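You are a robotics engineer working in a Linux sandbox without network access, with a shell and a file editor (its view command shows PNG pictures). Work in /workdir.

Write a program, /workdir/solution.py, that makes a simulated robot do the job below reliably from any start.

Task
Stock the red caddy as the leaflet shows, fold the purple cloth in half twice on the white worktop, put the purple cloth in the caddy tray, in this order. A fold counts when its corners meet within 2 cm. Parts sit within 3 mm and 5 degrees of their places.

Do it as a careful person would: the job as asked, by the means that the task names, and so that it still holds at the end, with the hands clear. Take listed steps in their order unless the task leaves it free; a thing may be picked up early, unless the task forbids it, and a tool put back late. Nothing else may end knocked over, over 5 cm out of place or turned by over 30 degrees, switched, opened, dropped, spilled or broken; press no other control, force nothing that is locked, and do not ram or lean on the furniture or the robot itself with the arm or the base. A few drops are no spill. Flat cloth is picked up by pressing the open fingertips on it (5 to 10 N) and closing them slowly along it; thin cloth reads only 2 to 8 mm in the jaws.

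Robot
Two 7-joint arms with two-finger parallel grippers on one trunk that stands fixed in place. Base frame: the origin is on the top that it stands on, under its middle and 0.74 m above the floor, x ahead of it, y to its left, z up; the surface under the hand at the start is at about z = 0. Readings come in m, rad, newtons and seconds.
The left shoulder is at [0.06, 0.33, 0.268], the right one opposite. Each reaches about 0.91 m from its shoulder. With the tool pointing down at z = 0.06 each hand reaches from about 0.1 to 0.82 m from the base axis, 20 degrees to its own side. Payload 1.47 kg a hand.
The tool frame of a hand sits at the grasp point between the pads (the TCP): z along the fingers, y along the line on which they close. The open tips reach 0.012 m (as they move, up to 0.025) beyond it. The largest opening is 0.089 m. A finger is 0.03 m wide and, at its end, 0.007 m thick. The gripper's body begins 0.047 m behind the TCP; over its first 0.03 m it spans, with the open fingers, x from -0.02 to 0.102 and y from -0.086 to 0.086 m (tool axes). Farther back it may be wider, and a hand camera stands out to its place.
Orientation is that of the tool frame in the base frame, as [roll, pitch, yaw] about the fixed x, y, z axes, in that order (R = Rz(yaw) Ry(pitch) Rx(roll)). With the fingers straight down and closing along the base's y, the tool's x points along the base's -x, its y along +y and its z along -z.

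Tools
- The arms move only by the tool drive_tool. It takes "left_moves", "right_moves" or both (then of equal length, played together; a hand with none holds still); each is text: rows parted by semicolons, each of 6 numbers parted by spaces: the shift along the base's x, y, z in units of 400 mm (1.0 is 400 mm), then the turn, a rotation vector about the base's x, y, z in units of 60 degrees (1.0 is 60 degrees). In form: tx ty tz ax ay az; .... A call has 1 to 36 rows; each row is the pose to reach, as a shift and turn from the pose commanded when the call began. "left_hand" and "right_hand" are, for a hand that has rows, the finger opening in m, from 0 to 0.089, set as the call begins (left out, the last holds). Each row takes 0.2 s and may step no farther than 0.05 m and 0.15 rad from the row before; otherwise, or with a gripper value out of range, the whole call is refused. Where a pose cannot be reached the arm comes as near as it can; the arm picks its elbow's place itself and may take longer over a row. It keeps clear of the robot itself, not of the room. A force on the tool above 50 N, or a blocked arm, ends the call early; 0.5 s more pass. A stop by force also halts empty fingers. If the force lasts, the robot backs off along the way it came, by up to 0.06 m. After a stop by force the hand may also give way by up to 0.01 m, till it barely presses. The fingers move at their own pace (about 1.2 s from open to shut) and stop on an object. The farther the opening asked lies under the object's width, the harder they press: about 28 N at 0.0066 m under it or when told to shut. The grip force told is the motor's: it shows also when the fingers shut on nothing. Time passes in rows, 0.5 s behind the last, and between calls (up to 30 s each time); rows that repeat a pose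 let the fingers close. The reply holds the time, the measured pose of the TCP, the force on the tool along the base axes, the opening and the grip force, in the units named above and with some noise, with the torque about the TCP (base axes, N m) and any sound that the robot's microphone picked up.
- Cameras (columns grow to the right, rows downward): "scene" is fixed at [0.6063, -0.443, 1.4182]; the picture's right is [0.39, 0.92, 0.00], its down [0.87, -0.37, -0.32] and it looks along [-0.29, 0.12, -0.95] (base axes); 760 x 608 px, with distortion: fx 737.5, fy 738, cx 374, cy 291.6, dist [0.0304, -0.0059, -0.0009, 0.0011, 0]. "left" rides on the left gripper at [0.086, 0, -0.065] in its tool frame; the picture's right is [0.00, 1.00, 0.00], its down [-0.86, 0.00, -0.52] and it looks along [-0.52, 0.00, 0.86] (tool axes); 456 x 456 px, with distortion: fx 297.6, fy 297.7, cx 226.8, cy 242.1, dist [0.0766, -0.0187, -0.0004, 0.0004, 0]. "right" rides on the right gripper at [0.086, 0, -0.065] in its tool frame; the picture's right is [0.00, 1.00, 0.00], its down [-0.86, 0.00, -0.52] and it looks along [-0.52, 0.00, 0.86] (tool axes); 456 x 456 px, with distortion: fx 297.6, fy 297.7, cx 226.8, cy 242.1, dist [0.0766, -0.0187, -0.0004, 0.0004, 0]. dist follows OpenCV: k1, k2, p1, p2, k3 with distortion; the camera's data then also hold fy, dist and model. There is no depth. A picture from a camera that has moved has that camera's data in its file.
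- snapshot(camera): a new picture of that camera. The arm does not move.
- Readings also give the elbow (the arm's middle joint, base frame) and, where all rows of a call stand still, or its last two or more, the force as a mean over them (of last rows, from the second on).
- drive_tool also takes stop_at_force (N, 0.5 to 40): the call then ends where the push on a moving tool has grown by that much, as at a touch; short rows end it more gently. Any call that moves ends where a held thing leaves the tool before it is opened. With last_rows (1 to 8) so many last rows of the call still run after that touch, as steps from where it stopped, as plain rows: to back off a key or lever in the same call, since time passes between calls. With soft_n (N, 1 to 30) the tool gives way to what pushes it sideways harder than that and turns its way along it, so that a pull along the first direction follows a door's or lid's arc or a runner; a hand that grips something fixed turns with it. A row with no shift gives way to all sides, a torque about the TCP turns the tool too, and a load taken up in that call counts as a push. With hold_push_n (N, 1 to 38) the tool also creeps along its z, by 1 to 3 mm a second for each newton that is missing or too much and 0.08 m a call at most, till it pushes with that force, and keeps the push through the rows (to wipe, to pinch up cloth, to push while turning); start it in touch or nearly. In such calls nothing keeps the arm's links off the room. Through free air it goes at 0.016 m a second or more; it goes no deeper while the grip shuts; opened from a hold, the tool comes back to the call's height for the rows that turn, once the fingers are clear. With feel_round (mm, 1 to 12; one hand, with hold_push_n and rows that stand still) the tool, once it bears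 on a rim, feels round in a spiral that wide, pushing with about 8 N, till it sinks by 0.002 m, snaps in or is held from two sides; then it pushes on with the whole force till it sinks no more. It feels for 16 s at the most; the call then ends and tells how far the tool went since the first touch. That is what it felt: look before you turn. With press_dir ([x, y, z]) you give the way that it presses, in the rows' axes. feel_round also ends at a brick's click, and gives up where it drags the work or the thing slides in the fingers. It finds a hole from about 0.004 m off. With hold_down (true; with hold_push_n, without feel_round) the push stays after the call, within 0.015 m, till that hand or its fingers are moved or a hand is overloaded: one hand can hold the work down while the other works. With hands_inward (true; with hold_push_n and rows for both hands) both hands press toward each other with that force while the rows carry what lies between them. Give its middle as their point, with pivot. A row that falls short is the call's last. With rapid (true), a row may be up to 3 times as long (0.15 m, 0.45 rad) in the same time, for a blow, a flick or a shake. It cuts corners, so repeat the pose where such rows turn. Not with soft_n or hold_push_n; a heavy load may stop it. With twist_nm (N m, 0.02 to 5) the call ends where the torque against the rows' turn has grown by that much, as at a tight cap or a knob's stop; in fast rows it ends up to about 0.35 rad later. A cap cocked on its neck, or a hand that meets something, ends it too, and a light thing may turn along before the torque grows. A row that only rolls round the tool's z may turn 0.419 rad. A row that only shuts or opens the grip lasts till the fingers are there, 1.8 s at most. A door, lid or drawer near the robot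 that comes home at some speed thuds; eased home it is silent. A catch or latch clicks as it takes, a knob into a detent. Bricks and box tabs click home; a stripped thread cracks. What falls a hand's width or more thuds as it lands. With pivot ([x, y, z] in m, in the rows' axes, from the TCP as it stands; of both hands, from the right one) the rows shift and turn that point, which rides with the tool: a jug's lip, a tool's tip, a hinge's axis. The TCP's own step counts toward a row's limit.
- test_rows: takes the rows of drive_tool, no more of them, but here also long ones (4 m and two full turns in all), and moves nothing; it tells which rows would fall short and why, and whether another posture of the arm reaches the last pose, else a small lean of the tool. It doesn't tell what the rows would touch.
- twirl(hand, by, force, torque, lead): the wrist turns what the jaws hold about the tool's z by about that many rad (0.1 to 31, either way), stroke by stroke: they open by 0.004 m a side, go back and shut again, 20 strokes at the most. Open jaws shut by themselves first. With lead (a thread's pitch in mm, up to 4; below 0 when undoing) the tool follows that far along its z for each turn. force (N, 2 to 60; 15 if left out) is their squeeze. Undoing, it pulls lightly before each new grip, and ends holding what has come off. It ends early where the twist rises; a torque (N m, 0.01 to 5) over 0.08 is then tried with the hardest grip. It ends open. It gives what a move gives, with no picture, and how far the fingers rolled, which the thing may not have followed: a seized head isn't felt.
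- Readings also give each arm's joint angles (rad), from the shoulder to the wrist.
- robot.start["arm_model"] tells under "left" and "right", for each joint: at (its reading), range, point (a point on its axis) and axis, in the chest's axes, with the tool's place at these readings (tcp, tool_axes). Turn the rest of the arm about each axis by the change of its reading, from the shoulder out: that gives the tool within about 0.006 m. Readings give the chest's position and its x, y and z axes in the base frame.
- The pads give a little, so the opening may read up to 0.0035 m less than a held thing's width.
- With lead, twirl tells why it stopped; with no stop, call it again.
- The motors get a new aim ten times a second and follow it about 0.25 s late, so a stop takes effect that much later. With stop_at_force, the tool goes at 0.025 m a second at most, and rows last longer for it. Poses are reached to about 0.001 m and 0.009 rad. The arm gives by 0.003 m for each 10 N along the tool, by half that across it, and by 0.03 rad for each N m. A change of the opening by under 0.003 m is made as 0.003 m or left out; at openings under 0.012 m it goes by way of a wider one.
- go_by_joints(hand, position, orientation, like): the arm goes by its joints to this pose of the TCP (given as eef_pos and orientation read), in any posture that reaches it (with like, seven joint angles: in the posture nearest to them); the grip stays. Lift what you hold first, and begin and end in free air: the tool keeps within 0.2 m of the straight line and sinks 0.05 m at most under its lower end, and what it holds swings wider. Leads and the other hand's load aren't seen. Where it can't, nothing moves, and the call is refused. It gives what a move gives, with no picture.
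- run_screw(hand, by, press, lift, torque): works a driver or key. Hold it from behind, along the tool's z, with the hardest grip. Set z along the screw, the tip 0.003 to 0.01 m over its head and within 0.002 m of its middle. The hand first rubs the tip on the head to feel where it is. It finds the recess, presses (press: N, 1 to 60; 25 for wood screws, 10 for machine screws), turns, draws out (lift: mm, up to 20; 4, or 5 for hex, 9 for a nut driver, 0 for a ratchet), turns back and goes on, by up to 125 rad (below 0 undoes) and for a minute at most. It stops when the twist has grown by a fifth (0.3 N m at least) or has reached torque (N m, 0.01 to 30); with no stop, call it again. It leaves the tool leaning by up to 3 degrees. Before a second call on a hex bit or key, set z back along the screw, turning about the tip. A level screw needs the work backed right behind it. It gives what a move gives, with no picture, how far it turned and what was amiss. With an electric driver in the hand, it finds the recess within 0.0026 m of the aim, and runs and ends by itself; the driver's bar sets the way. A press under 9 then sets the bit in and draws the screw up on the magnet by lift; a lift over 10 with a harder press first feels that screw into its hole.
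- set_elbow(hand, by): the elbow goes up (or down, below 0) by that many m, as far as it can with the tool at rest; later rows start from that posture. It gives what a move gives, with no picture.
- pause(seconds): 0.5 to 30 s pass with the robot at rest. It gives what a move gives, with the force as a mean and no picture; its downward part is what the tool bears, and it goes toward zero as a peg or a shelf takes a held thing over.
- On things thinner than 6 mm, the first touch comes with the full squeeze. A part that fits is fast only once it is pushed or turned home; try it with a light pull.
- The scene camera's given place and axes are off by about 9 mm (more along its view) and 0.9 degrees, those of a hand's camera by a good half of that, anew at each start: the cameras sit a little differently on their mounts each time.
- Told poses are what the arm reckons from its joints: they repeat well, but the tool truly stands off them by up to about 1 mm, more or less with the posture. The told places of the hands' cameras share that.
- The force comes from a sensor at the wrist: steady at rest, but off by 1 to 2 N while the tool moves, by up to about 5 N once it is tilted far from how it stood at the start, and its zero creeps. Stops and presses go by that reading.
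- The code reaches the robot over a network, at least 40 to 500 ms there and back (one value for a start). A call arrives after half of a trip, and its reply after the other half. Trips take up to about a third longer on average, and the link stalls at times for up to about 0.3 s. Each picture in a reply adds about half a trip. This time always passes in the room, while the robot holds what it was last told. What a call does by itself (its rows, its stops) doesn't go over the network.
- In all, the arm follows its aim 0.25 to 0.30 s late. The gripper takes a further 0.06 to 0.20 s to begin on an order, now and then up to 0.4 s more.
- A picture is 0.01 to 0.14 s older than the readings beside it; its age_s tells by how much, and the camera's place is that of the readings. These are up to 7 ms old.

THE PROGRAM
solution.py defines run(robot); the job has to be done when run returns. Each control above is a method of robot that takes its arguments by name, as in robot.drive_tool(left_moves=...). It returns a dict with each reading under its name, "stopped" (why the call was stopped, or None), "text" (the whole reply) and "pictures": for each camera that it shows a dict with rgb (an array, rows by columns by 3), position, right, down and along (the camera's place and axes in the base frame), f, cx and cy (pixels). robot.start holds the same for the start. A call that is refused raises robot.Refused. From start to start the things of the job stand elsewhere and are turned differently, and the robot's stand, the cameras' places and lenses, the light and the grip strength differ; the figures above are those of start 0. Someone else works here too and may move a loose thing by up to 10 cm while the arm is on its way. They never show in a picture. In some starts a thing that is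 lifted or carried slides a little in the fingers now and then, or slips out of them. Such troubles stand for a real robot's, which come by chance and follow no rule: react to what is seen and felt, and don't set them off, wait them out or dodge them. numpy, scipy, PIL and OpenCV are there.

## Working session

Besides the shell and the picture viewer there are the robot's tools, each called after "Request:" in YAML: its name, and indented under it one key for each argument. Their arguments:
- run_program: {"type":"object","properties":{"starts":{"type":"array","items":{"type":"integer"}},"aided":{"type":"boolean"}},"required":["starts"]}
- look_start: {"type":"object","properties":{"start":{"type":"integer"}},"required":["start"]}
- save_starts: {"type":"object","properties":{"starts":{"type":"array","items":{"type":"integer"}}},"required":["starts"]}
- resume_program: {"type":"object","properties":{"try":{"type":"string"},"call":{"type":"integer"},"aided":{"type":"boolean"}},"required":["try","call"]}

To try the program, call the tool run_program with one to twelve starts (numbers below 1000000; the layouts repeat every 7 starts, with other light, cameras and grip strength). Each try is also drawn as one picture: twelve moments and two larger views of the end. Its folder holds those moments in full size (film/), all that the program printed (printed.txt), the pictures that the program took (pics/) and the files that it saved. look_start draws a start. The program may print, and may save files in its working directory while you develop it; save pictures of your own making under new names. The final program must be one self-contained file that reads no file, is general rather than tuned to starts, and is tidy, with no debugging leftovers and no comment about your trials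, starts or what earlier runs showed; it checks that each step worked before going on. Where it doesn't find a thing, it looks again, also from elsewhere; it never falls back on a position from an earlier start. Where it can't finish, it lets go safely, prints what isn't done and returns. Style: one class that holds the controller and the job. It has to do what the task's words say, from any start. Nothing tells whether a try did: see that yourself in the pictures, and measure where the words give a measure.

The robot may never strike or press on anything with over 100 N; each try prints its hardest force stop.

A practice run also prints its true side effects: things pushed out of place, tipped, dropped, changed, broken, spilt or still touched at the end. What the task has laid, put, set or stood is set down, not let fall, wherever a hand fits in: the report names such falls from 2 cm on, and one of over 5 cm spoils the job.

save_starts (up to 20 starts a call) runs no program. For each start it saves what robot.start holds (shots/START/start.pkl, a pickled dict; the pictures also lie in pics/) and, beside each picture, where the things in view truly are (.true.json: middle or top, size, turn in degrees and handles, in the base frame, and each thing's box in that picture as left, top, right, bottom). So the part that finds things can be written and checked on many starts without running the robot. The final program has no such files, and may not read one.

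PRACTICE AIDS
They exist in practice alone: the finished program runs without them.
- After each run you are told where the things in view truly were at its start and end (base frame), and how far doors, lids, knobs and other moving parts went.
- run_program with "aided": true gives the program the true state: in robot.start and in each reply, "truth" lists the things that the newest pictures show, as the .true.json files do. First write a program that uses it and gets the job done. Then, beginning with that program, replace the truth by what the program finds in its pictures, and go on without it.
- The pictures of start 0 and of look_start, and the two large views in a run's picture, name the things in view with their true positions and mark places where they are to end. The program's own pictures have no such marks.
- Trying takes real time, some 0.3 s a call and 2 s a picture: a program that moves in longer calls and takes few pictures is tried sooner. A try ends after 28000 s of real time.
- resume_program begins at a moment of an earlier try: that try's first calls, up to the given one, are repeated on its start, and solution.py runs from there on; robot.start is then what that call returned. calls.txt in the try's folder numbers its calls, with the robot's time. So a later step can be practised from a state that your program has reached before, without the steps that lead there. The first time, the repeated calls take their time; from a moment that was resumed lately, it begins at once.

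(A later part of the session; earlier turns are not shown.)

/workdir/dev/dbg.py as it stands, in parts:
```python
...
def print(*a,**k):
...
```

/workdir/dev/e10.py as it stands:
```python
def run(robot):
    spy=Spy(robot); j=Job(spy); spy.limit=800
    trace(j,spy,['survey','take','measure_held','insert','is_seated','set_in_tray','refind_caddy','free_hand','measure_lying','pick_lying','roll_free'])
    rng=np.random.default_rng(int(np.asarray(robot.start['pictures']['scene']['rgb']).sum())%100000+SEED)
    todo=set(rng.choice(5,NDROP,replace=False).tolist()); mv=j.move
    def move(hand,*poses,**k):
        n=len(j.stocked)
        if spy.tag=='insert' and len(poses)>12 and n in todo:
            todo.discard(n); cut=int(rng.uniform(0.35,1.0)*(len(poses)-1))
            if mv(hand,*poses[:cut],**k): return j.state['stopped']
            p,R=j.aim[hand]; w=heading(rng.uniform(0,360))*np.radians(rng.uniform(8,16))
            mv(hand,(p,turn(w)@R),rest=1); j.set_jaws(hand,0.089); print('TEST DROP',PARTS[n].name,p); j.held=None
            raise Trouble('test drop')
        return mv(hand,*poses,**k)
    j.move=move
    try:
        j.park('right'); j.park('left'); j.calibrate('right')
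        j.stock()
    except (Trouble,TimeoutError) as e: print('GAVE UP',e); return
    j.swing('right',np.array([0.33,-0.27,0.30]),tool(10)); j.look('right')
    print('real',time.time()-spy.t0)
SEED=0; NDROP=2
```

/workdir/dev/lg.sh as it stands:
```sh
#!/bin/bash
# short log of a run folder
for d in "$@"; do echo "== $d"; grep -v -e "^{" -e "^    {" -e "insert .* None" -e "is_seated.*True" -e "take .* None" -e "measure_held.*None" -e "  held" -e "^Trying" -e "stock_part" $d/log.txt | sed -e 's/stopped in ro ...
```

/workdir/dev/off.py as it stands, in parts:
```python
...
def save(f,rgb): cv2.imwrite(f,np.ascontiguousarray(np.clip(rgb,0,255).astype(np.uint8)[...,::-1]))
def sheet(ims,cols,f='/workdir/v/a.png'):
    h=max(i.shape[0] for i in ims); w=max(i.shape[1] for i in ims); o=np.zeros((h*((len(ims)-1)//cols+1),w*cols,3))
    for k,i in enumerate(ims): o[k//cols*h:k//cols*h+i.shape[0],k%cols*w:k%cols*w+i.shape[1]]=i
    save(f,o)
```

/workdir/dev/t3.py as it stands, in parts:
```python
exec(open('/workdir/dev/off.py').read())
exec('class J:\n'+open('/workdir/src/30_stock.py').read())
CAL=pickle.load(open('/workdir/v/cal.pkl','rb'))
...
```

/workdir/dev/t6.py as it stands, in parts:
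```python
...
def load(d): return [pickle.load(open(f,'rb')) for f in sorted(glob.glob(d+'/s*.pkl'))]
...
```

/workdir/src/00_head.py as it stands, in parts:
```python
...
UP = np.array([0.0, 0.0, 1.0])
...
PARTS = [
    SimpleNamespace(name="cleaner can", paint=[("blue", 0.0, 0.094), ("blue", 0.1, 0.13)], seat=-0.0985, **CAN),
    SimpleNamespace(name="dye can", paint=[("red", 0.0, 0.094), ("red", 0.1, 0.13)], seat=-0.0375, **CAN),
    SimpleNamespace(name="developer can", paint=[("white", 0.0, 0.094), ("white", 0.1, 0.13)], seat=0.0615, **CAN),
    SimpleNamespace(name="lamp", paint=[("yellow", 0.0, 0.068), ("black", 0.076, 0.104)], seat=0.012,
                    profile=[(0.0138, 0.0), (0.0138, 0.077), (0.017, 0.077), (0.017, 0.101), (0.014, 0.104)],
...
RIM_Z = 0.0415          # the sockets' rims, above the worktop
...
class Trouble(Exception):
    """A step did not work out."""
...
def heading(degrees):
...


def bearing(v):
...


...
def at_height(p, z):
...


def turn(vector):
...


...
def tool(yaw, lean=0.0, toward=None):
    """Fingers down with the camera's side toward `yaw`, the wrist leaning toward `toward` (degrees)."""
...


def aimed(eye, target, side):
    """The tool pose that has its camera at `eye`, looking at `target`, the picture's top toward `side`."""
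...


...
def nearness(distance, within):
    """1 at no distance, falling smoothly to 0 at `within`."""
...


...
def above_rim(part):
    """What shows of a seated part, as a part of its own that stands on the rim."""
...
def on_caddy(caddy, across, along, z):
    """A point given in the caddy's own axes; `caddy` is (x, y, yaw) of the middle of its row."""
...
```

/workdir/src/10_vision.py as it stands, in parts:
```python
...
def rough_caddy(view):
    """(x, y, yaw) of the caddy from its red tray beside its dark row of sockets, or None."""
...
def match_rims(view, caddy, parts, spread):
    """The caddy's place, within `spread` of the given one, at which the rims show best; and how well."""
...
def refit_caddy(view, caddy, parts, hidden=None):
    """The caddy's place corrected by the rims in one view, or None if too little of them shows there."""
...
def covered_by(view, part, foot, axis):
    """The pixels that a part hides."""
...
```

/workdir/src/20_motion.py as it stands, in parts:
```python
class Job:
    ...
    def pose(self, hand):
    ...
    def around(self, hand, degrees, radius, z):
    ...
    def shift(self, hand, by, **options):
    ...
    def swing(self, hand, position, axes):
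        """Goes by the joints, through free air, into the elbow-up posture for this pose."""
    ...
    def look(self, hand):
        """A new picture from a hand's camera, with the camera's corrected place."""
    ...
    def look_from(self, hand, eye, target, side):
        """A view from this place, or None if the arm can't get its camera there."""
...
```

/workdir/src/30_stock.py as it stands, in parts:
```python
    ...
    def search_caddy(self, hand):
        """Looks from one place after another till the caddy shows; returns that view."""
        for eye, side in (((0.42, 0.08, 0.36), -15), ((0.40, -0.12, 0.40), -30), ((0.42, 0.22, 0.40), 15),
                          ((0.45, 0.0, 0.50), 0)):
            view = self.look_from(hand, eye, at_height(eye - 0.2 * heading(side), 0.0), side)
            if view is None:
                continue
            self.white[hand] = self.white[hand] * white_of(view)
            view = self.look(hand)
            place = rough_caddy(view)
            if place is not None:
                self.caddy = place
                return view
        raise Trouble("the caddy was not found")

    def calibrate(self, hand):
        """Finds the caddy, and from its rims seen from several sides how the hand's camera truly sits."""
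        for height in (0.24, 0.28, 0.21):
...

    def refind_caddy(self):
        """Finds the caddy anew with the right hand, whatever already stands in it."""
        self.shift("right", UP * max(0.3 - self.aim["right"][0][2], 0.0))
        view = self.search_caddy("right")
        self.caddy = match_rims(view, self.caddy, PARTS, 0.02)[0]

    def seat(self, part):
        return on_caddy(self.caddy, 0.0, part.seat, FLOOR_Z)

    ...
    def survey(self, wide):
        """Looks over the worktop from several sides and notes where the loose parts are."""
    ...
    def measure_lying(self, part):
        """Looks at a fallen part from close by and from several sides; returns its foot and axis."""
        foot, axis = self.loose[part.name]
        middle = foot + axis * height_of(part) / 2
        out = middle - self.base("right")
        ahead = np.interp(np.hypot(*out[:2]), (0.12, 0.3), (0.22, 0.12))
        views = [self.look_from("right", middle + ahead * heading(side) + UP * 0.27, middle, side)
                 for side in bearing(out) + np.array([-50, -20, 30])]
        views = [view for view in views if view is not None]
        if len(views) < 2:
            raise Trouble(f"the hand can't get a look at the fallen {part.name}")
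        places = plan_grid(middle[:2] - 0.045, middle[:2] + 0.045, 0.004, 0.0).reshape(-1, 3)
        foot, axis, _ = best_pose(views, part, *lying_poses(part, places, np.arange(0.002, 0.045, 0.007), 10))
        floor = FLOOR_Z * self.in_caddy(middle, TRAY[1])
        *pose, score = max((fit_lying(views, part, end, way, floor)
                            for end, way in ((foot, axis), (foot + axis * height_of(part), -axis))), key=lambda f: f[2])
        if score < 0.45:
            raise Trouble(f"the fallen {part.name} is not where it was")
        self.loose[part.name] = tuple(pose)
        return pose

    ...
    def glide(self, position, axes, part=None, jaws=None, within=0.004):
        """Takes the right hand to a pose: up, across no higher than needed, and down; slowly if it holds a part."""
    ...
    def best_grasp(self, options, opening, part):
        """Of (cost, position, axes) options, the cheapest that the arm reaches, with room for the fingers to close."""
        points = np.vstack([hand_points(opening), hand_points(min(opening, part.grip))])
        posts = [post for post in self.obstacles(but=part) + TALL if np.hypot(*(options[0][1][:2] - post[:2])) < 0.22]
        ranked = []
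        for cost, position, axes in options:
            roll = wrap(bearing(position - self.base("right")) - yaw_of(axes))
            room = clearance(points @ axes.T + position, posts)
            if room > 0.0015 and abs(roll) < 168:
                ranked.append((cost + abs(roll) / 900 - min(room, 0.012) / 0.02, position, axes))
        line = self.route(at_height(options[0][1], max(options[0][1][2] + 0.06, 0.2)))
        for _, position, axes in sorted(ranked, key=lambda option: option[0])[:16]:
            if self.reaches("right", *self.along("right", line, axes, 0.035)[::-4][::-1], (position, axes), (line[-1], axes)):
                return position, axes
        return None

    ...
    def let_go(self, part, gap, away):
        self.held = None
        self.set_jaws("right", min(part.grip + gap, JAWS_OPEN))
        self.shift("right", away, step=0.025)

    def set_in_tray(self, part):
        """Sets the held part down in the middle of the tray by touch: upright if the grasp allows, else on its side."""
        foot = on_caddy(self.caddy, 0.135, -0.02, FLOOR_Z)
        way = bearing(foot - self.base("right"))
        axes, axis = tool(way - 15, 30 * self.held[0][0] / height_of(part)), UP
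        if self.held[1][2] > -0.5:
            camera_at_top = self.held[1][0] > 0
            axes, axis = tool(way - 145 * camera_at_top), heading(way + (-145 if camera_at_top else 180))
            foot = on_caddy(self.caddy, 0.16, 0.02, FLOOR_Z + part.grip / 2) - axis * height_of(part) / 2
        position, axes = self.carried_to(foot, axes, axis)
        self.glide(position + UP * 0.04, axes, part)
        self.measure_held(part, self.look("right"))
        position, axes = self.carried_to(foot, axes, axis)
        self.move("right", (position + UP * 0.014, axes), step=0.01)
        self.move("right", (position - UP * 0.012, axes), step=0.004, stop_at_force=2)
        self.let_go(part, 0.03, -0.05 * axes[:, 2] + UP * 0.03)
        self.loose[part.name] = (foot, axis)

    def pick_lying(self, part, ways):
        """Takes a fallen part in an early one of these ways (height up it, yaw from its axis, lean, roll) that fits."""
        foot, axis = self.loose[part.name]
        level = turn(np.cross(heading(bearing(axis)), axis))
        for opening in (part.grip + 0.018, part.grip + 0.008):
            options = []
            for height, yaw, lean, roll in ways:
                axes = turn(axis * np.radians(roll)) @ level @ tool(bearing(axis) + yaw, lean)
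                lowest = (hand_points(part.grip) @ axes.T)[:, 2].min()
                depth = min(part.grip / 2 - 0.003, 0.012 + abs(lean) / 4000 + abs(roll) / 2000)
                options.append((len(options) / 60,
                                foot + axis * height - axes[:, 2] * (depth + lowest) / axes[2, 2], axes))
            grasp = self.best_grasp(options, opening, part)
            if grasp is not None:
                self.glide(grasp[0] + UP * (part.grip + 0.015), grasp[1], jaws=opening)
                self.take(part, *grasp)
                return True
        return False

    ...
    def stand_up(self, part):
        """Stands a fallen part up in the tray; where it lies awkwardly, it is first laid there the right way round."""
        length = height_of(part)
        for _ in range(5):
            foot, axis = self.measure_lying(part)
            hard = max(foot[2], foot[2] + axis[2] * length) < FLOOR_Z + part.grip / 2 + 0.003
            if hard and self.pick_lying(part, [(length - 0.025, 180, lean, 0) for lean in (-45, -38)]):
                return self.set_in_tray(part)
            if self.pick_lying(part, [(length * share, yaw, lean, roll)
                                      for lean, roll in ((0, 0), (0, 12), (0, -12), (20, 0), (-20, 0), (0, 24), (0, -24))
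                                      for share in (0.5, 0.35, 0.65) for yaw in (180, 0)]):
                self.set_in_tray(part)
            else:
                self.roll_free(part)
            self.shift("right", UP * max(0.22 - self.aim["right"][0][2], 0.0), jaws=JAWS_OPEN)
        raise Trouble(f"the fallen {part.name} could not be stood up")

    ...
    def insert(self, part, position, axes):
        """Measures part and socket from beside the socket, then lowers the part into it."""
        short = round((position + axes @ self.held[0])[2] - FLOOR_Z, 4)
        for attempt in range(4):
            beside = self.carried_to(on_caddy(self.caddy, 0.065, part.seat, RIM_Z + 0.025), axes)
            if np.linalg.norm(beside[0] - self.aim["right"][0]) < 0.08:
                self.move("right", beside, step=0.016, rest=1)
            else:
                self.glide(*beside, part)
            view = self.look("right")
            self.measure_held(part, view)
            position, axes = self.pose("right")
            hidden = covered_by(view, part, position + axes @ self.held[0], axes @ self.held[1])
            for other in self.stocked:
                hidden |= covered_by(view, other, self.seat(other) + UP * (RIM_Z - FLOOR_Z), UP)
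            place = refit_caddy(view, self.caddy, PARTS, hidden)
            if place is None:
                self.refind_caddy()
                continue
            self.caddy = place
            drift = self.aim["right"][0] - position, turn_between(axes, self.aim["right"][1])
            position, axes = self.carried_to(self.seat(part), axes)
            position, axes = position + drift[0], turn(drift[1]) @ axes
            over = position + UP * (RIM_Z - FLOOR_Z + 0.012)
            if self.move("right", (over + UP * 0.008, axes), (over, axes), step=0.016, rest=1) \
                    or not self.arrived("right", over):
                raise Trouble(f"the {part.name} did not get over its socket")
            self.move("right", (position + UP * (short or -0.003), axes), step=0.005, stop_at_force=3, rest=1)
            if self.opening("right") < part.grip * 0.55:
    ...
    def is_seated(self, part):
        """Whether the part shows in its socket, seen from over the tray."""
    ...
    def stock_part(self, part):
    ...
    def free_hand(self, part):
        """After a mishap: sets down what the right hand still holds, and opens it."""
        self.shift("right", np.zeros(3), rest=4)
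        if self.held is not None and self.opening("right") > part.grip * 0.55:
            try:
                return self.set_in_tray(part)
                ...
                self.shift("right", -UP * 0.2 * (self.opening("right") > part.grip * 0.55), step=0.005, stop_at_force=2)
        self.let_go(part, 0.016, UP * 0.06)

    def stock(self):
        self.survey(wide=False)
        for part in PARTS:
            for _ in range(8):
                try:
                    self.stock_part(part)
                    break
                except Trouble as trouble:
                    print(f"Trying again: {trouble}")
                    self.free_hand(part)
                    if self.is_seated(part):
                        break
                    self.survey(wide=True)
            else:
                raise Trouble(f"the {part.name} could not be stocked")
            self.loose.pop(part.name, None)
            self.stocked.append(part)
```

Request:
run_program:
  starts: [32,35,36,37,38,39,40]
  aided: true

```text
start 32: the program ran to its end; ended at 697 s after 411 calls; force stops 0; side effects: kit crayon is still touched; picture: runs/016_start32/film.png
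truly, at the start (base frame, m): cleaner can middle [0.342, -0.459, 0.067], turned 99.0 degrees; dye can middle [0.081, -0.7, 0.067], turned 114.0 degrees; developer can middle [0.011, -0.541, 0.067], turned 148.0 degrees; pocket lamp middle [0.145, -0.571, 0.052], turned 84.0 degrees; marking crayon middle [0.195, -0.607, 0.043], turned 69.0 degrees; purple cloth middle [0.227, -0.266, 0.019], its own corners [[0.198, -0.319, 0.001], [0.143, -0.22, 0.001], [0.334, -0.242, 0.001], [0.223, -0.389, 0.002]], 28% lying open; white worktop top [0.044, -0.24, 0.0], turned 90.0 degrees; caddy tray top [0.254, 0.095, 0.004], turned 90.0 degrees; clipboard middle [-0.148, -0.73, 0.009], turned 94.0 degrees; red caddy middle [0.217, 0.095, 0.021], turned 90.0 degrees
truly, at the end (base frame, m): cleaner can middle [0.108, -0.003, 0.071], turned 142.0 degrees; dye can middle [0.109, 0.057, 0.071], turned -76.0 degrees; developer can middle [0.107, 0.156, 0.071], turned -25.0 degrees; pocket lamp middle [0.108, 0.108, 0.056], turned -122.0 degrees; marking crayon middle [0.252, 0.059, 0.047], turned 69.0 degrees; purple cloth middle [0.229, -0.266, 0.018], its own corners [[0.197, -0.318, 0.001], [0.144, -0.231, 0.001], [0.348, -0.256, 0.001], [0.223, -0.389, 0.002]], 29% lying open; white worktop top [0.044, -0.24, 0.0], turned 90.0 degrees; caddy tray top [0.255, 0.095, 0.004], turned 90.0 degrees; red caddy middle [0.217, 0.095, 0.021], turned 90.0 degrees

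start 35: the program ran to its end; ended at 667 s after 375 calls; force stops 1, the hardest at 50 N; side effects: none; picture: runs/016_start35/film.png
truly, at the start (base frame, m): cleaner can middle [0.195, -0.527, 0.067], turned 83.0 degrees; dye can middle [0.066, -0.681, 0.067], turned 103.0 degrees; developer can middle [0.158, -0.412, 0.067], turned 142.0 degrees; pocket lamp middle [0.325, -0.622, 0.052], turned 75.0 degrees; marking crayon middle [0.267, -0.491, 0.043], turned 96.0 degrees; purple cloth middle [0.227, -0.266, 0.019], its own corners [[0.198, -0.319, 0.001], [0.143, -0.22, 0.001], [0.334, -0.242, 0.001], [0.223, -0.389, 0.002]], 28% lying open; white worktop top [0.044, -0.24, 0.0], turned 90.0 degrees; caddy tray top [0.254, 0.095, 0.004], turned 90.0 degrees; clipboard middle [-0.148, -0.73, 0.009], turned 94.0 degrees; red caddy middle [0.217, 0.095, 0.021], turned 90.0 degrees
truly, at the end (base frame, m): cleaner can middle [0.108, -0.002, 0.071], turned 142.0 degrees; dye can middle [0.109, 0.057, 0.071], turned -66.0 degrees; developer can middle [0.11, 0.157, 0.071], turned -110.0 degrees; pocket lamp middle [0.109, 0.108, 0.056], turned -154.0 degrees; marking crayon middle [0.22, 0.094, 0.047], turned 68.0 degrees; purple cloth middle [0.227, -0.265, 0.017], its own corners [[0.197, -0.318, 0.001], [0.142, -0.22, 0.001], [0.341, -0.234, 0.001], [0.229, -0.398, 0.002]], 30% lying open; white worktop top [0.044, -0.24, 0.0], turned 90.0 degrees; caddy tray top [0.256, 0.095, 0.004], turned 90.0 degrees; leaflet middle [-0.212, 1.09, 0.133], turned 90.0 degrees

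start 36: the program ran to its end; ended at 215 s after 118 calls; force stops 0; side effects: none; picture: runs/016_start36/film.png
truly, at the start (base frame, m): cleaner can middle [0.162, -0.429, 0.067], turned 122.0 degrees; dye can middle [0.072, -0.643, 0.067], turned 143.0 degrees; developer can middle [-0.009, -0.491, 0.067], turned 146.0 degrees; pocket lamp middle [0.207, -0.605, 0.052], turned 119.0 degrees; marking crayon middle [0.259, -0.405, 0.043], turned 79.0 degrees; purple cloth middle [0.227, -0.266, 0.019], its own corners [[0.198, -0.319, 0.001], [0.143, -0.22, 0.001], [0.334, -0.243, 0.001], [0.223, -0.389, 0.002]], 28% lying open; white worktop top [0.044, -0.24, 0.0], turned 90.0 degrees; caddy tray top [0.255, 0.095, 0.004], turned 90.0 degrees; red caddy middle [0.217, 0.095, 0.021], turned 90.0 degrees; clipboard middle [-0.148, -0.73, 0.009], turned 94.0 degrees
truly, at the end (base frame, m): cleaner can middle [0.107, -0.003, 0.071], turned 177.0 degrees; dye can middle [0.109, 0.057, 0.071], turned -45.0 degrees; developer can middle [0.107, 0.157, 0.071], turned -72.0 degrees; pocket lamp middle [0.15, -0.125, 0.016], turned -77.0 degrees; marking crayon middle [0.259, -0.405, 0.043], turned 79.0 degrees; purple cloth middle [0.227, -0.266, 0.019], its own corners [[0.198, -0.319, 0.001], [0.143, -0.22, 0.001], [0.334, -0.243, 0.001], [0.223, -0.389, 0.002]], 28% lying open; white worktop top [0.044, -0.24, 0.0], turned 90.0 degrees; caddy tray top [0.255, 0.095, 0.004], turned 90.0 degrees; red caddy middle [0.217, 0.095, 0.021], turned 90.0 degrees

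start 37: the program ran to its end; ended at 505 s after 245 calls; force stops 0; side effects: none; picture: runs/016_start37/film.png
truly, at the start (base frame, m): cleaner can middle [0.177, -0.435, 0.067], turned 121.0 degrees; dye can middle [0.081, -0.662, 0.067], turned 121.0 degrees; developer can middle [0.086, -0.477, 0.067], turned 155.0 degrees; pocket lamp middle [0.163, -0.543, 0.052], turned 89.0 degrees; marking crayon middle [0.228, -0.609, 0.043], turned 125.0 degrees; purple cloth middle [0.227, -0.266, 0.019], its own corners [[0.198, -0.319, 0.001], [0.143, -0.22, 0.001], [0.334, -0.243, 0.001], [0.223, -0.389, 0.002]], 28% lying open; white worktop top [0.044, -0.24, 0.0], turned 90.0 degrees; caddy tray top [0.255, 0.095, 0.004], turned 90.0 degrees; clipboard middle [-0.148, -0.73, 0.009], turned 94.0 degrees; red caddy middle [0.217, 0.095, 0.021], turned 90.0 degrees
truly, at the end (base frame, m): cleaner can middle [0.107, -0.003, 0.071], turned 159.0 degrees; dye can middle [0.108, 0.057, 0.071], turned -59.0 degrees; developer can middle [0.107, 0.157, 0.071], turned -55.0 degrees; pocket lamp middle [0.108, 0.108, 0.056], turned -74.0 degrees; marking crayon middle [0.108, 0.205, 0.047], turned 107.0 degrees; purple cloth middle [0.225, -0.267, 0.016], its own corners [[0.196, -0.321, 0.001], [0.149, -0.235, 0.001], [0.334, -0.243, 0.002], [0.223, -0.389, 0.002]], 28% lying open; white worktop top [0.044, -0.24, 0.0], turned 90.0 degrees; caddy tray top [0.255, 0.095, 0.004], turned 90.0 degrees

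start 38: the program ran to its end; ended at 409 s after 209 calls; force stops 0; side effects: none; picture: runs/016_start38/film.png
truly, at the start (base frame, m): cleaner can middle [0.204, -0.557, 0.067], turned 148.0 degrees; dye can middle [0.108, -0.674, 0.067], turned 88.0 degrees; developer can middle [0.174, -0.39, 0.067], turned 120.0 degrees; pocket lamp middle [0.205, -0.682, 0.052], turned 96.0 degrees; marking crayon middle [0.367, -0.449, 0.043], turned 64.0 degrees; purple cloth middle [0.227, -0.266, 0.019], its own corners [[0.198, -0.319, 0.001], [0.143, -0.22, 0.001], [0.334, -0.242, 0.001], [0.223, -0.389, 0.002]], 28% lying open; white worktop top [0.044, -0.24, 0.0], turned 90.0 degrees; caddy tray top [0.254, 0.095, 0.004], turned 90.0 degrees; clipboard middle [-0.148, -0.73, 0.009], turned 94.0 degrees; red caddy middle [0.217, 0.095, 0.021], turned 90.0 degrees
truly, at the end (base frame, m): cleaner can middle [0.108, -0.002, 0.071], turned -16.0 degrees; dye can middle [0.107, 0.057, 0.071], turned -107.0 degrees; developer can middle [0.107, 0.157, 0.071], turned -149.0 degrees; pocket lamp middle [0.108, 0.108, 0.056], turned -113.0 degrees; marking crayon middle [0.108, 0.205, 0.047], turned -1.0 degrees; purple cloth middle [0.227, -0.265, 0.018], its own corners [[0.197, -0.318, 0.001], [0.143, -0.22, 0.001], [0.335, -0.242, 0.002], [0.223, -0.395, 0.002]], 29% lying open; white worktop top [0.044, -0.24, 0.0], turned 90.0 degrees; caddy tray top [0.255, 0.095, 0.004], turned 90.0 degrees

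start 39: the program ran to its end; ended at 694 s after 346 calls; force stops 0; side effects: none; picture: runs/016_start39/film.png
truly, at the start (base frame, m): cleaner can middle [0.342, -0.459, 0.067], turned 99.0 degrees; dye can middle [0.081, -0.7, 0.067], turned 114.0 degrees; developer can middle [0.011, -0.541, 0.067], turned 148.0 degrees; pocket lamp middle [0.145, -0.571, 0.052], turned 84.0 degrees; marking crayon middle [0.195, -0.607, 0.043], turned 69.0 degrees; purple cloth middle [0.227, -0.266, 0.019], its own corners [[0.198, -0.319, 0.001], [0.143, -0.22, 0.001], [0.334, -0.242, 0.001], [0.223, -0.389, 0.002]], 28% lying open; white worktop top [0.044, -0.24, 0.0], turned 90.0 degrees; caddy tray top [0.254, 0.095, 0.004], turned 90.0 degrees; clipboard middle [-0.148, -0.73, 0.009], turned 94.0 degrees; red caddy middle [0.217, 0.095, 0.021], turned 90.0 degrees
truly, at the end (base frame, m): cleaner can middle [0.108, -0.004, 0.071], turned 141.0 degrees; dye can middle [0.108, 0.057, 0.071], turned -76.0 degrees; developer can middle [0.109, 0.157, 0.071], turned -27.0 degrees; pocket lamp middle [0.107, 0.108, 0.056], turned -122.0 degrees; marking crayon middle [-0.005, -0.077, 0.012], turned -50.0 degrees; purple cloth middle [0.224, -0.267, 0.017], its own corners [[0.197, -0.32, 0.001], [0.143, -0.232, 0.001], [0.334, -0.242, 0.002], [0.223, -0.389, 0.002]], 29% lying open; white worktop top [0.044, -0.24, 0.0], turned 90.0 degrees; caddy tray top [0.255, 0.095, 0.004], turned 90.0 degrees; clipboard middle [-0.148, -0.73, 0.009], turned 94.0 degrees

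start 40: the program ran to its end; ended at 535 s after 437 calls; force stops 0; side effects: none; picture: runs/016_start40/film.png
truly, at the start (base frame, m): cleaner can middle [0.207, -0.451, 0.067], turned 92.0 degrees; dye can middle [0.094, -0.624, 0.067], turned 150.0 degrees; developer can middle [0.216, -0.559, 0.067], turned 143.0 degrees; pocket lamp middle [0.243, -0.643, 0.052], turned 64.0 degrees; marking crayon middle [0.339, -0.518, 0.043], turned 58.0 degrees; purple cloth middle [0.227, -0.266, 0.019], its own corners [[0.198, -0.319, 0.001], [0.143, -0.22, 0.001], [0.334, -0.242, 0.001], [0.223, -0.389, 0.002]], 28% lying open; white worktop top [0.044, -0.24, 0.0], turned 90.0 degrees; caddy tray top [0.254, 0.095, 0.004], turned 90.0 degrees; clipboard middle [-0.148, -0.73, 0.009], turned 94.0 degrees; red caddy middle [0.217, 0.095, 0.021], turned 90.0 degrees
truly, at the end (base frame, m): cleaner can middle [0.108, -0.003, 0.071], turned 149.0 degrees; dye can middle [0.108, 0.057, 0.071], turned -36.0 degrees; developer can middle [0.108, 0.156, 0.071], turned -77.0 degrees; pocket lamp middle [0.108, 0.108, 0.056], turned -152.0 degrees; marking crayon middle [0.16, 0.18, 0.044], turned 11.0 degrees; purple cloth middle [0.227, -0.266, 0.019], its own corners [[0.198, -0.319, 0.001], [0.143, -0.22, 0.001], [0.334, -0.242, 0.001], [0.223, -0.389, 0.002]], 28% lying open; white worktop top [0.044, -0.24, 0.0], turned 90.0 degrees; caddy tray top [0.255, 0.095, 0.004], turned 90.0 degrees; clipboard middle [-0.148, -0.73, 0.009], turned 94.0 degrees; leaflet middle [-0.212, 1.09, 0.133], turned 90.0 degrees
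```

```bash
cd /workdir; N=40 W=120 dev/lg.sh runs/016_start* | grep -v -e free_hand -e "survey" -e "test drop" -e "is_seated.*False" -e "set_in_tray.*None"
```

```text
== runs/016_start32
  [141.0] SOUND heard: thud
TEST DROP developer can [ 0.2111 -0.1609  0.192 ]
TEST DROP crayon [ 0.2105 -0.1463  0.163 ]
[326 s45] measure_lying crayon -> ([ 0.253  -0.1389  0.012 ], [ 0.9449 -0.3272  0.0056])
[340 s45] pick_lying crayon -> True
[380 s50] refind_caddy  -> None
[399 s53] refind_caddy  -> None
[418 s56] refind_caddy  -> None
[438 s59] refind_caddy  -> None
[438] insert TROUBLE the crayon does not go into its socket
GAVE UP dev limit
== runs/016_start35
  [44.6] insert drive_tool right [ 0.213  -0.4715  0.2113] w 0.022    the held thing left the tool
[45] insert TROUBLE  the held thing left the tool
  [90.4] insert drive_tool right [ 0.2013 -0.49    0.1922] w 0.018    the held thing left the tool
[90] insert TROUBLE  the held thing left the tool
TEST DROP dye can [ 0.2606 -0.2776  0.192 ]
[229 s48] measure_lying dye can -> ([ 0.2901 -0.2983  0.026 ], [0.8866 0.4624 0.    ])
[248 s48] pick_lying dye can -> True
  [260.2] set_in_tray drive_tool right [0.2457 0.0841 0.1531] w 0.0428    the force on the tool passed its limit at 50 N
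[311 s63] measure_lying dye can -> ([0.2623 0.0557 0.03  ], [0.2134 0.977  0.    ])
[311 s63] pick_lying dye can -> False
[329 s63] pick_lying dye can -> True
[350 s67] measure_lying dye can -> ([0.2537 0.1834 0.03  ], [ 0.185  -0.9827  0.    ])
[367 s67] pick_lying dye can -> True
TEST DROP developer can [ 0.214  -0.1153  0.1717]
  [640.3] insert drive_tool right [0.2198 0.1316 0.1382] w 0.0    the held thing left the tool
[640] insert TROUBLE  the held thing left the tool
== runs/016_start36
TEST DROP lamp [ 0.2159 -0.1054  0.177 ]
[200 s31] measure_lying lamp -> ([ 0.1991 -0.11    0.017 ], [-0.9602 -0.2792 -0.    ])
  [207.1] pick_lying drive_tool right [ 0.1221 -0.1003  0.138 ] w 0.052  SHORT 
[207] pick_lying TROUBLE the right hand could not get to its place
[214] is_seated TROUBLE the right hand could not get to its place
GAVE UP the right hand could not get to its place
== runs/016_start37
  [94.3] insert drive_tool right [0.2028 0.0528 0.174 ] w 0.0196    the held thing left the tool
[94] insert TROUBLE  the held thing left the tool
TEST DROP developer can [ 0.2109 -0.1584  0.1918]
[263 s39] measure_lying developer can -> ([ 0.1239 -0.061   0.026 ], [-0.8552 -0.5184  0.    ])
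[263 s39] pick_lying developer can -> False
[285 s39] pick_lying developer can -> True
[308 s43] measure_lying developer can -> ([0.2919 0.1804 0.03  ], [-0.405  -0.9143  0.    ])
[325 s43] pick_lying developer can -> True
TEST DROP lamp [0.2011 0.0955 0.1586]
real 588.9878222942352
== runs/016_start38
TEST DROP cleaner can [ 0.267  -0.3017  0.192 ]
[96 s22] measure_lying cleaner can -> ([ 0.3357 -0.333   0.026 ], [ 0.0392 -0.9992  0.    ])
[96 s22] pick_lying cleaner can -> False
[112 s22] pick_lying cleaner can -> True
[137 s26] measure_lying cleaner can -> ([0.2963 0.1766 0.03  ], [-0.4111 -0.9116  0.    ])
[153 s26] pick_lying cleaner can -> True
TEST DROP developer can [ 0.22   -0.0161  0.1712]
real 461.2375900745392
== runs/016_start39
TEST DROP developer can [ 0.2118 -0.1286  0.192 ]
TEST DROP crayon [ 0.2112 -0.1614  0.163 ]
  REFUSED go_by_joints it found no way there; nothing moved
  REFUSED go_by_joints it found no way there; nothing moved
  REFUSED go_by_joints it found no way there; nothing moved
[358] measure_lying TROUBLE the hand can't get a look at the fallen crayon
  REFUSED go_by_joints it found no way there; nothing moved
  REFUSED go_by_joints it found no way there; nothing moved
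  REFUSED go_by_joints it found no way there; nothing moved
[405] measure_lying TROUBLE the hand can't get a look at the fallen crayon
  REFUSED go_by_joints it found no way there; nothing moved
  REFUSED go_by_joints it found no way there; nothing moved
  REFUSED go_by_joints it found no way there; nothing moved
[454] measure_lying TROUBLE the hand can't get a look at the fallen crayon
  REFUSED go_by_joints it found no way there; nothing moved
  REFUSED go_by_joints it found no way there; nothing moved
  REFUSED go_by_joints it found no way there; nothing moved
[500] measure_lying TROUBLE the hand can't get a look at the fallen crayon
  REFUSED go_by_joints it found no way there; nothing moved
== runs/016_start40
  [79.0] SOUND heard: thud
TEST DROP dye can [ 0.2505 -0.4112  0.192 ]
TEST DROP crayon [0.1909 0.2    0.1463]
  REFUSED go_by_joints it found no way there; nothing moved
[271 s44] measure_lying crayon -> ([0.1849 0.1918 0.0085], [-0.5504 -0.3331  0.7655])
[271 s44] pick_lying crayon -> False
[271] roll_free TROUBLE there is no room to get at the fallen crayon
  REFUSED go_by_joints it found no way there; nothing moved
[422 s89] measure_lying crayon -> ([0.1898 0.1952 0.0214], [-0.8559 -0.517  -0.0099])
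[422 s89] pick_lying crayon -> False
[422] roll_free TROUBLE there is no room to get at the fallen crayon
  REFUSED go_by_joints it found no way there; nothing moved
[458 s101] measure_lying crayon -> ([0.1847 0.1923 0.009 ], [-0.5423 -0.337   0.7697])
[458 s101] pick_lying crayon -> False
[458] roll_free TROUBLE there is no room to get at the fallen crayon
```

```bash
cd /workdir && cat > dev/pics.py <<'E'
import sys,glob,pickle,numpy as np,cv2
# usage: pics.py cols scale run:idx run:idx ...
cols=int(sys.argv[1]); sc=float(sys.argv[2]); ims=[]
for a in sys.argv[3:]:
    if a.endswith(('.png','.jpg')): im=cv2.imread(a); lab=a[-18:]
    else:
        r,i=a.split(':'); f=glob.glob('/workdir/runs/%s/s%03d_*.pkl'%(r,int(i)))[0]; p=pickle.load(open(f,'rb')); im=np.ascontiguousarray(np.array(p['rgb'])[...,::-1]); lab='%s %s %s'%(r[-7:],i,p['tag'])
    im=cv2.resize(im,None,fx=sc*456/im.shape[0],fy=sc*456/im.shape[0],interpolation=cv2.INTER_AREA); cv2.putText(im,lab,(3,12),0,0.4,(0,255,255),1); ims.append(im)
h=max(i.shape[0] for i in ims); w=max(i.shape[1] for i in ims); o=np.zeros((h*((len(ims)-1)//cols+1),w*cols,3),np.uint8)
for k,i in enumerate(ims): o[k//cols*h:k//cols*h+i.shape[0],k%cols*w:k%cols*w+i.shape[1]]=i
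cv2.imwrite('/workdir/v/a.png',o)
E
grep -A8 "pick_lying dye can -> True" runs/016_start35/log.txt | head -12 | cut -c1-220; grep -B1 -A6 "pick_lying crayon" runs/016_start32/log.txt | cut -c1-150 | head; python3 dev/pics.py 3 0.8 016_start32:46 016_start32:48 016_start32:51 016_start35:48 016_start35:49 016_start40:44
```

```text
[248 s48] pick_lying dye can -> True
[258 s49] measure_held dye can view -> None
  [260.2] set_in_tray drive_tool right [0.2457 0.0841 0.1531] w 0.0428 F [0.3, -1.7, 1.2] q [ 0.69  0.74  0.56  1.36 -0.11  1.86  0.38]  stopped in row 3 (right hand): the force on the tool passed its limit at 50 N (the 
[264 s49] set_in_tray dye can -> None
Trying again: the dye can is not where it was
[272 s50] free_hand dye can -> None
[278 s52] is_seated dye can -> False
[295 s60] survey  -> None
    {'dye can': '([0.2567 0.0543 0.028 ], [0.2588 0.9659 0.    ])', 'lamp': '([ 0.326 -0.621  0.   ], [0. 0. 1.])', 'crayon': '([ 0.27  -0.489  0.   ], [0. 0. 1.])', 'developer can': '([ 0.158 -0.413  0.   ], [0. 0. 1.])
--
[329 s63] pick_lying dye can -> True
[335 s64] measure_held dye can view -> None
[340 s45] take crayon -> None
[340 s45] pick_lying crayon -> True
[347 s46] measure_held crayon view -> None
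[354 s46] set_in_tray crayon -> None
[364 s47] take crayon -> None
[372 s48] measure_held crayon view -> None
[380 s50] refind_caddy  -> None
[391 s51] measure_held crayon view -> None
```

View /workdir/v/a.png

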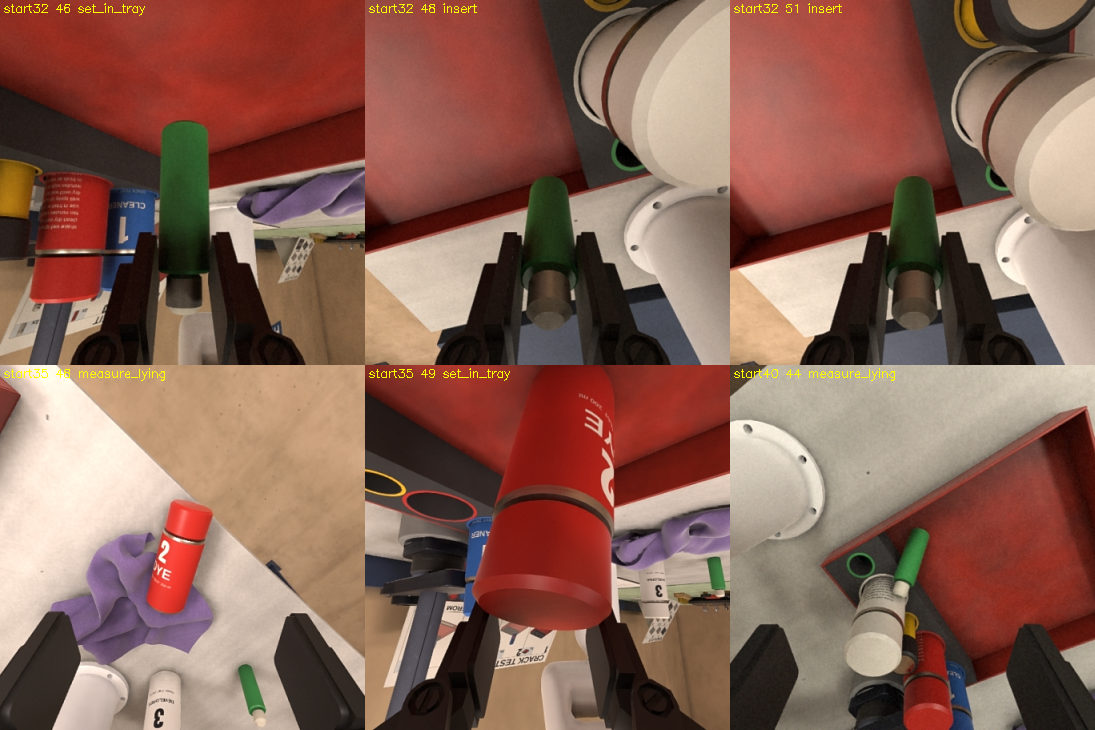

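```bash
cd /workdir && grep "passed its limit" runs/016_start35/log.txt | cut -c130-500; python3 - <<'E'
import pickle,glob,numpy as np
for i in (48,49,50):
    p=pickle.load(open(glob.glob('runs/016_start35/s%03d*'%i)[0],'rb')); print(i,p['state']['right_eef_pos'],p['state']['right_orientation'],p['state']['right_width'],[ (t['centre'],t.get('tilt')) for t in p['truth'] if t['name']=='dye can'])
E
```

```text
 0.38]  stopped in row 3 (right hand): the force on the tool passed its limit at 50 N (the readings are from after the stop); the commanded pose is now the measured one
48 [0.3833, -0.239, 0.2234] [-3.14, -0.121, 0.734] 0.0887 [([0.35, -0.266, 0.026], 91)]
49 [0.245, 0.0769, 0.1564] [-3.14, 0.782, 0.887] 0.0436 [([0.249, 0.07, 0.075], 17)]
50 [0.2426, 0.0745, 0.1825] [-3.14, 0.003, 1.143] 0.076 [([0.277, 0.122, 0.03], 90)]
```

```bash
cd /workdir && python3 - <<'E'
s=open('src/30_stock.py').read()
s=s.replace('''        views = [self.look_from("right", middle + ahead * heading(side) + UP * 0.27, middle, side)
                 for side in bearing(out) + np.array([-50, -20, 30])]
        views = [view for view in views if view is not None]
        if len(views) < 2:''','''        views = []
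        for side in bearing(out) + np.array([-45, -10, 30, -75, -105, 60, -130]):
            if len(views) < 3:
                views += filter(None, [self.look_from("right", middle + ahead * heading(side) + UP * 0.27, middle, side)])
        if len(views) < 2:''')
s=s.replace('''        self.move("right", (position + UP * 0.014, axes), step=0.01)
        self.move("right", (position - UP * 0.012, axes), step=0.004, stop_at_force=2)''','''        self.move("right", (position + UP * 0.03, axes), (position - UP * 0.012, axes), step=0.004, stop_at_force=2)''')
s=s.replace('''        level = turn(np.cross(heading(bearing(axis)), axis))
''','')
s=s.replace("@ level @ tool(bearing(axis) + yaw, lean)","@ tool(bearing(axis) + yaw, lean)")
s=s.replace("depth = min(part.grip / 2 - 0.003, 0.012 + abs(lean) / 4000 + abs(roll) / 2000)","depth = min(part.grip / 2 - 0.003, 0.014 + abs(lean) / 4000 + abs(roll) / 2000) + 0.012 * abs(axis[2])")
s=s.replace("[(length - 0.025, 180, lean, 0) for lean in (-45, -38)]","[(length * 0.76, 180, lean, 0) for lean in (-45, -38)]")
s=s.replace("for share in (0.5, 0.35, 0.65) for yaw","for share in (0.5, 0.65, 0.35, 0.78) for yaw")
s=s.replace('''        for attempt in range(4):
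            beside =''','''        refound = False
        for attempt in range(4):
            beside =''')
s=s.replace('''            if place is None:
                self.refind_caddy()
                continue
            self.caddy = place
''','''            if place is not None:
                self.caddy = place
            elif not refound:
                refound = True
                self.refind_caddy(part)
                continue
''')
a=s.index("    def refind_caddy"); b=s.index("    def seat(")
s=s[:a]+'''    def refind_caddy(self, part=None):
        """Finds the caddy anew from over its tray, whatever stands in it or is held."""
        eye = on_caddy(self.caddy, 0.2, 0.0, 0.33)
        self.glide(*aimed(eye, on_caddy(self.caddy, 0.06, 0.0, 0.0), self.caddy[2]), part, within=0.05)
        view = self.look("right")
        place, score = match_rims(view, self.caddy, PARTS, 0.004)
        if score < 0.3:
            place = rough_caddy(view)
            if place is None:
                raise Trouble("the caddy is not where it was")
            place = match_rims(view, place, PARTS, 0.02)[0]
        refitted = refit_caddy(view, place, PARTS, self.hidden_in(view, part))
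        self.caddy = place if refitted is None else refitted

    def hidden_in(self, view, part):
        """The pixels that the stocked parts and the held one hide."""
        position, axes = self.pose("right")
        hidden = np.zeros_like(view.free)
        for other in self.stocked:
            hidden |= covered_by(view, above_rim(other), at_height(self.seat(other), RIM_Z), UP)
        if part is not None:
            hidden |= covered_by(view, part, position + axes @ self.held[0], axes @ self.held[1])
        return hidden

'''+s[b:]
a=s.index("            hidden = covered_by(view, part, position + axes"); b=s.index("            if place is not None:\n                self.caddy = place\n            elif")
s=s[:a]+"            place = refit_caddy(view, self.caddy, PARTS, self.hidden_in(view, part))\n"+s[b:]
a=s.index("        self.let_go(part, 0.016, UP * 0.06)")
s=s[:a]+'''        self.let_go(part, 0.016, UP * 0.06)
        self.shift("right", UP * max(0.22 - self.aim["right"][0][2], 0.0))
        self.swing("right", self.around("right", 35, 0.4, 0.27), tool(35))

    def stock(self):
        self.survey(wide=False)
        for part in PARTS:
            self.tried = []
            for attempt in range(9):
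                try:
                    if attempt:
                        self.free_hand(part)
                        if self.is_seated(part):
                            break
                        self.survey(wide=True)
                    self.stock_part(part)
                    break
                except Trouble as trouble:
                    print(f"Trying again: {trouble}")
            else:
                raise Trouble(f"the {part.name} could not be stocked")
            self.loose.pop(part.name, None)
            self.stocked.append(part)

'''
s=s.replace('''                return self.set_in_tray(part)
            except Trouble:''','''                self.set_in_tray(part)
            except Trouble:''')
s=s.replace('''        self.let_go(part, 0.016, UP * 0.06)
        self.shift("right", UP * max(0.22''','''        self.let_go(part, 0.03, UP * 0.06)
        self.shift("right", UP * max(0.22''')
s=s.replace('''            if room > 0.0015 and abs(roll) < 168:
                ranked''','''            cost += sum(nearness(np.linalg.norm(position - p) + 0.05 * np.linalg.norm(axes - a), 0.05) for p, a in self.tried)
            if room > 0.0015 and abs(roll) < 168:
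                ranked''')
s=s.replace('''(line[-1], axes)):
                return position, axes''','''(line[-1], axes)):
                self.tried.append((position, axes))
                return position, axes''')
open('src/30_stock.py','w').write(s)
s=open('src/20_motion.py').read()
s=s.replace("        self.held = None\n","        self.held = None\n        self.tried = []\n")
open('src/20_motion.py','w').write(s)
E
sed -i 's/SEED=0; NDROP=2/SEED=1; NDROP=1/; s/rng.choice(5,NDROP,replace=False)/rng.choice([3,4,4],NDROP,replace=False)/' dev/e10.py
./mk.sh src/00_head.py src/10_vision.py src/20_motion.py src/30_stock.py dev/model.py dev/dbg.py dev/e10.py; python3 -m pyflakes solution.py 2>&1 | head; cat dev/e4.py dev/e5.py | head -40; sed -n 1,61p dev/base0.py | grep -n "def " 
```

```text
python3.13: No module named pyflakes
def run(robot):
    b=B2(robot)
    b.joints('left',[0.45,0.15,0.35],down(-30))
    c=np.array([0.235,-0.375,0.0]); R=down(-15,20,-15)
    tip=lambda p:np.array(p)-R@[0.015,0,0.022]
    b.joints('right',tip(c+[0.02,0,0.12]),R)
    b.go('right',tip(c+[0,0,0.02]),R,w=0.04,hold=3)
    b.snap('right')
    b.go('right',tip(c+[0,0,-0.01]),R,step=0.004,stop_at_force=4)
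    print(b.last['text'])
    b.grip('right',0.04,hold=3,hold_push_n=7)
    b.grip('right',0.0,hold=8,hold_push_n=7)
    print(b.last['text'])
    b.snap('right')
    b.go('right',tip(c+[0.01,0,0.06]),R,step=0.01)
    b.snap('right'); b.truth()
    b.go('right',[0.33,-0.33,0.52],down(0,20,0),step=0.03,hold=10)
    b.truth()
    b.snap('right')
    b.joints('left',[0.4,0.0,0.3],down(90,50,90))
    b.snap('left')
    b.truth()
def run(robot):
    b=B2(robot)
    b.joints('left',[0.4,0.15,0.35],down(0))
    for psi,x in [(0,0.28),(45,0.25),(90,0.22),(-45,0.3),(-90,0.32),(-130,0.3)]:
        R=down(psi)
        b.go('right',[0.36,-0.3,0.47],R,step=0.04)
        b.go('right',[x,-0.12,0.47],R,step=0.03,hold=10)
        b.path({'right':[([x,-0.13,0.43],R),([x,-0.30,0.26],R),([x,-0.55,0.04],R)]},step=0.02,hold=3)
        b.joints('left',[0.3,-0.18,0.33],down(90,0,90))
        b.see('left',f'psi {psi}')
        b.joints('left',[0.4,0.15,0.35],down(0))
        b.go('right',[0.3,-0.45,0.47],R,step=0.04)
4:def down(psi, tilt=0.0, toward=0.0):
10:    def __init__(s,robot):
13:    def pose(s,h):
15:    def snap(s,c,tag=''):
20:    def cloth(s,r=None):
23:    def path(s,ways,step=0.045,turn=0.14,grip={},hold=0,quiet=True,**kw):
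58:    def go(s,h,p,R=None,w=None,**kw):
60:    def grip(s,h,w,**kw):
```

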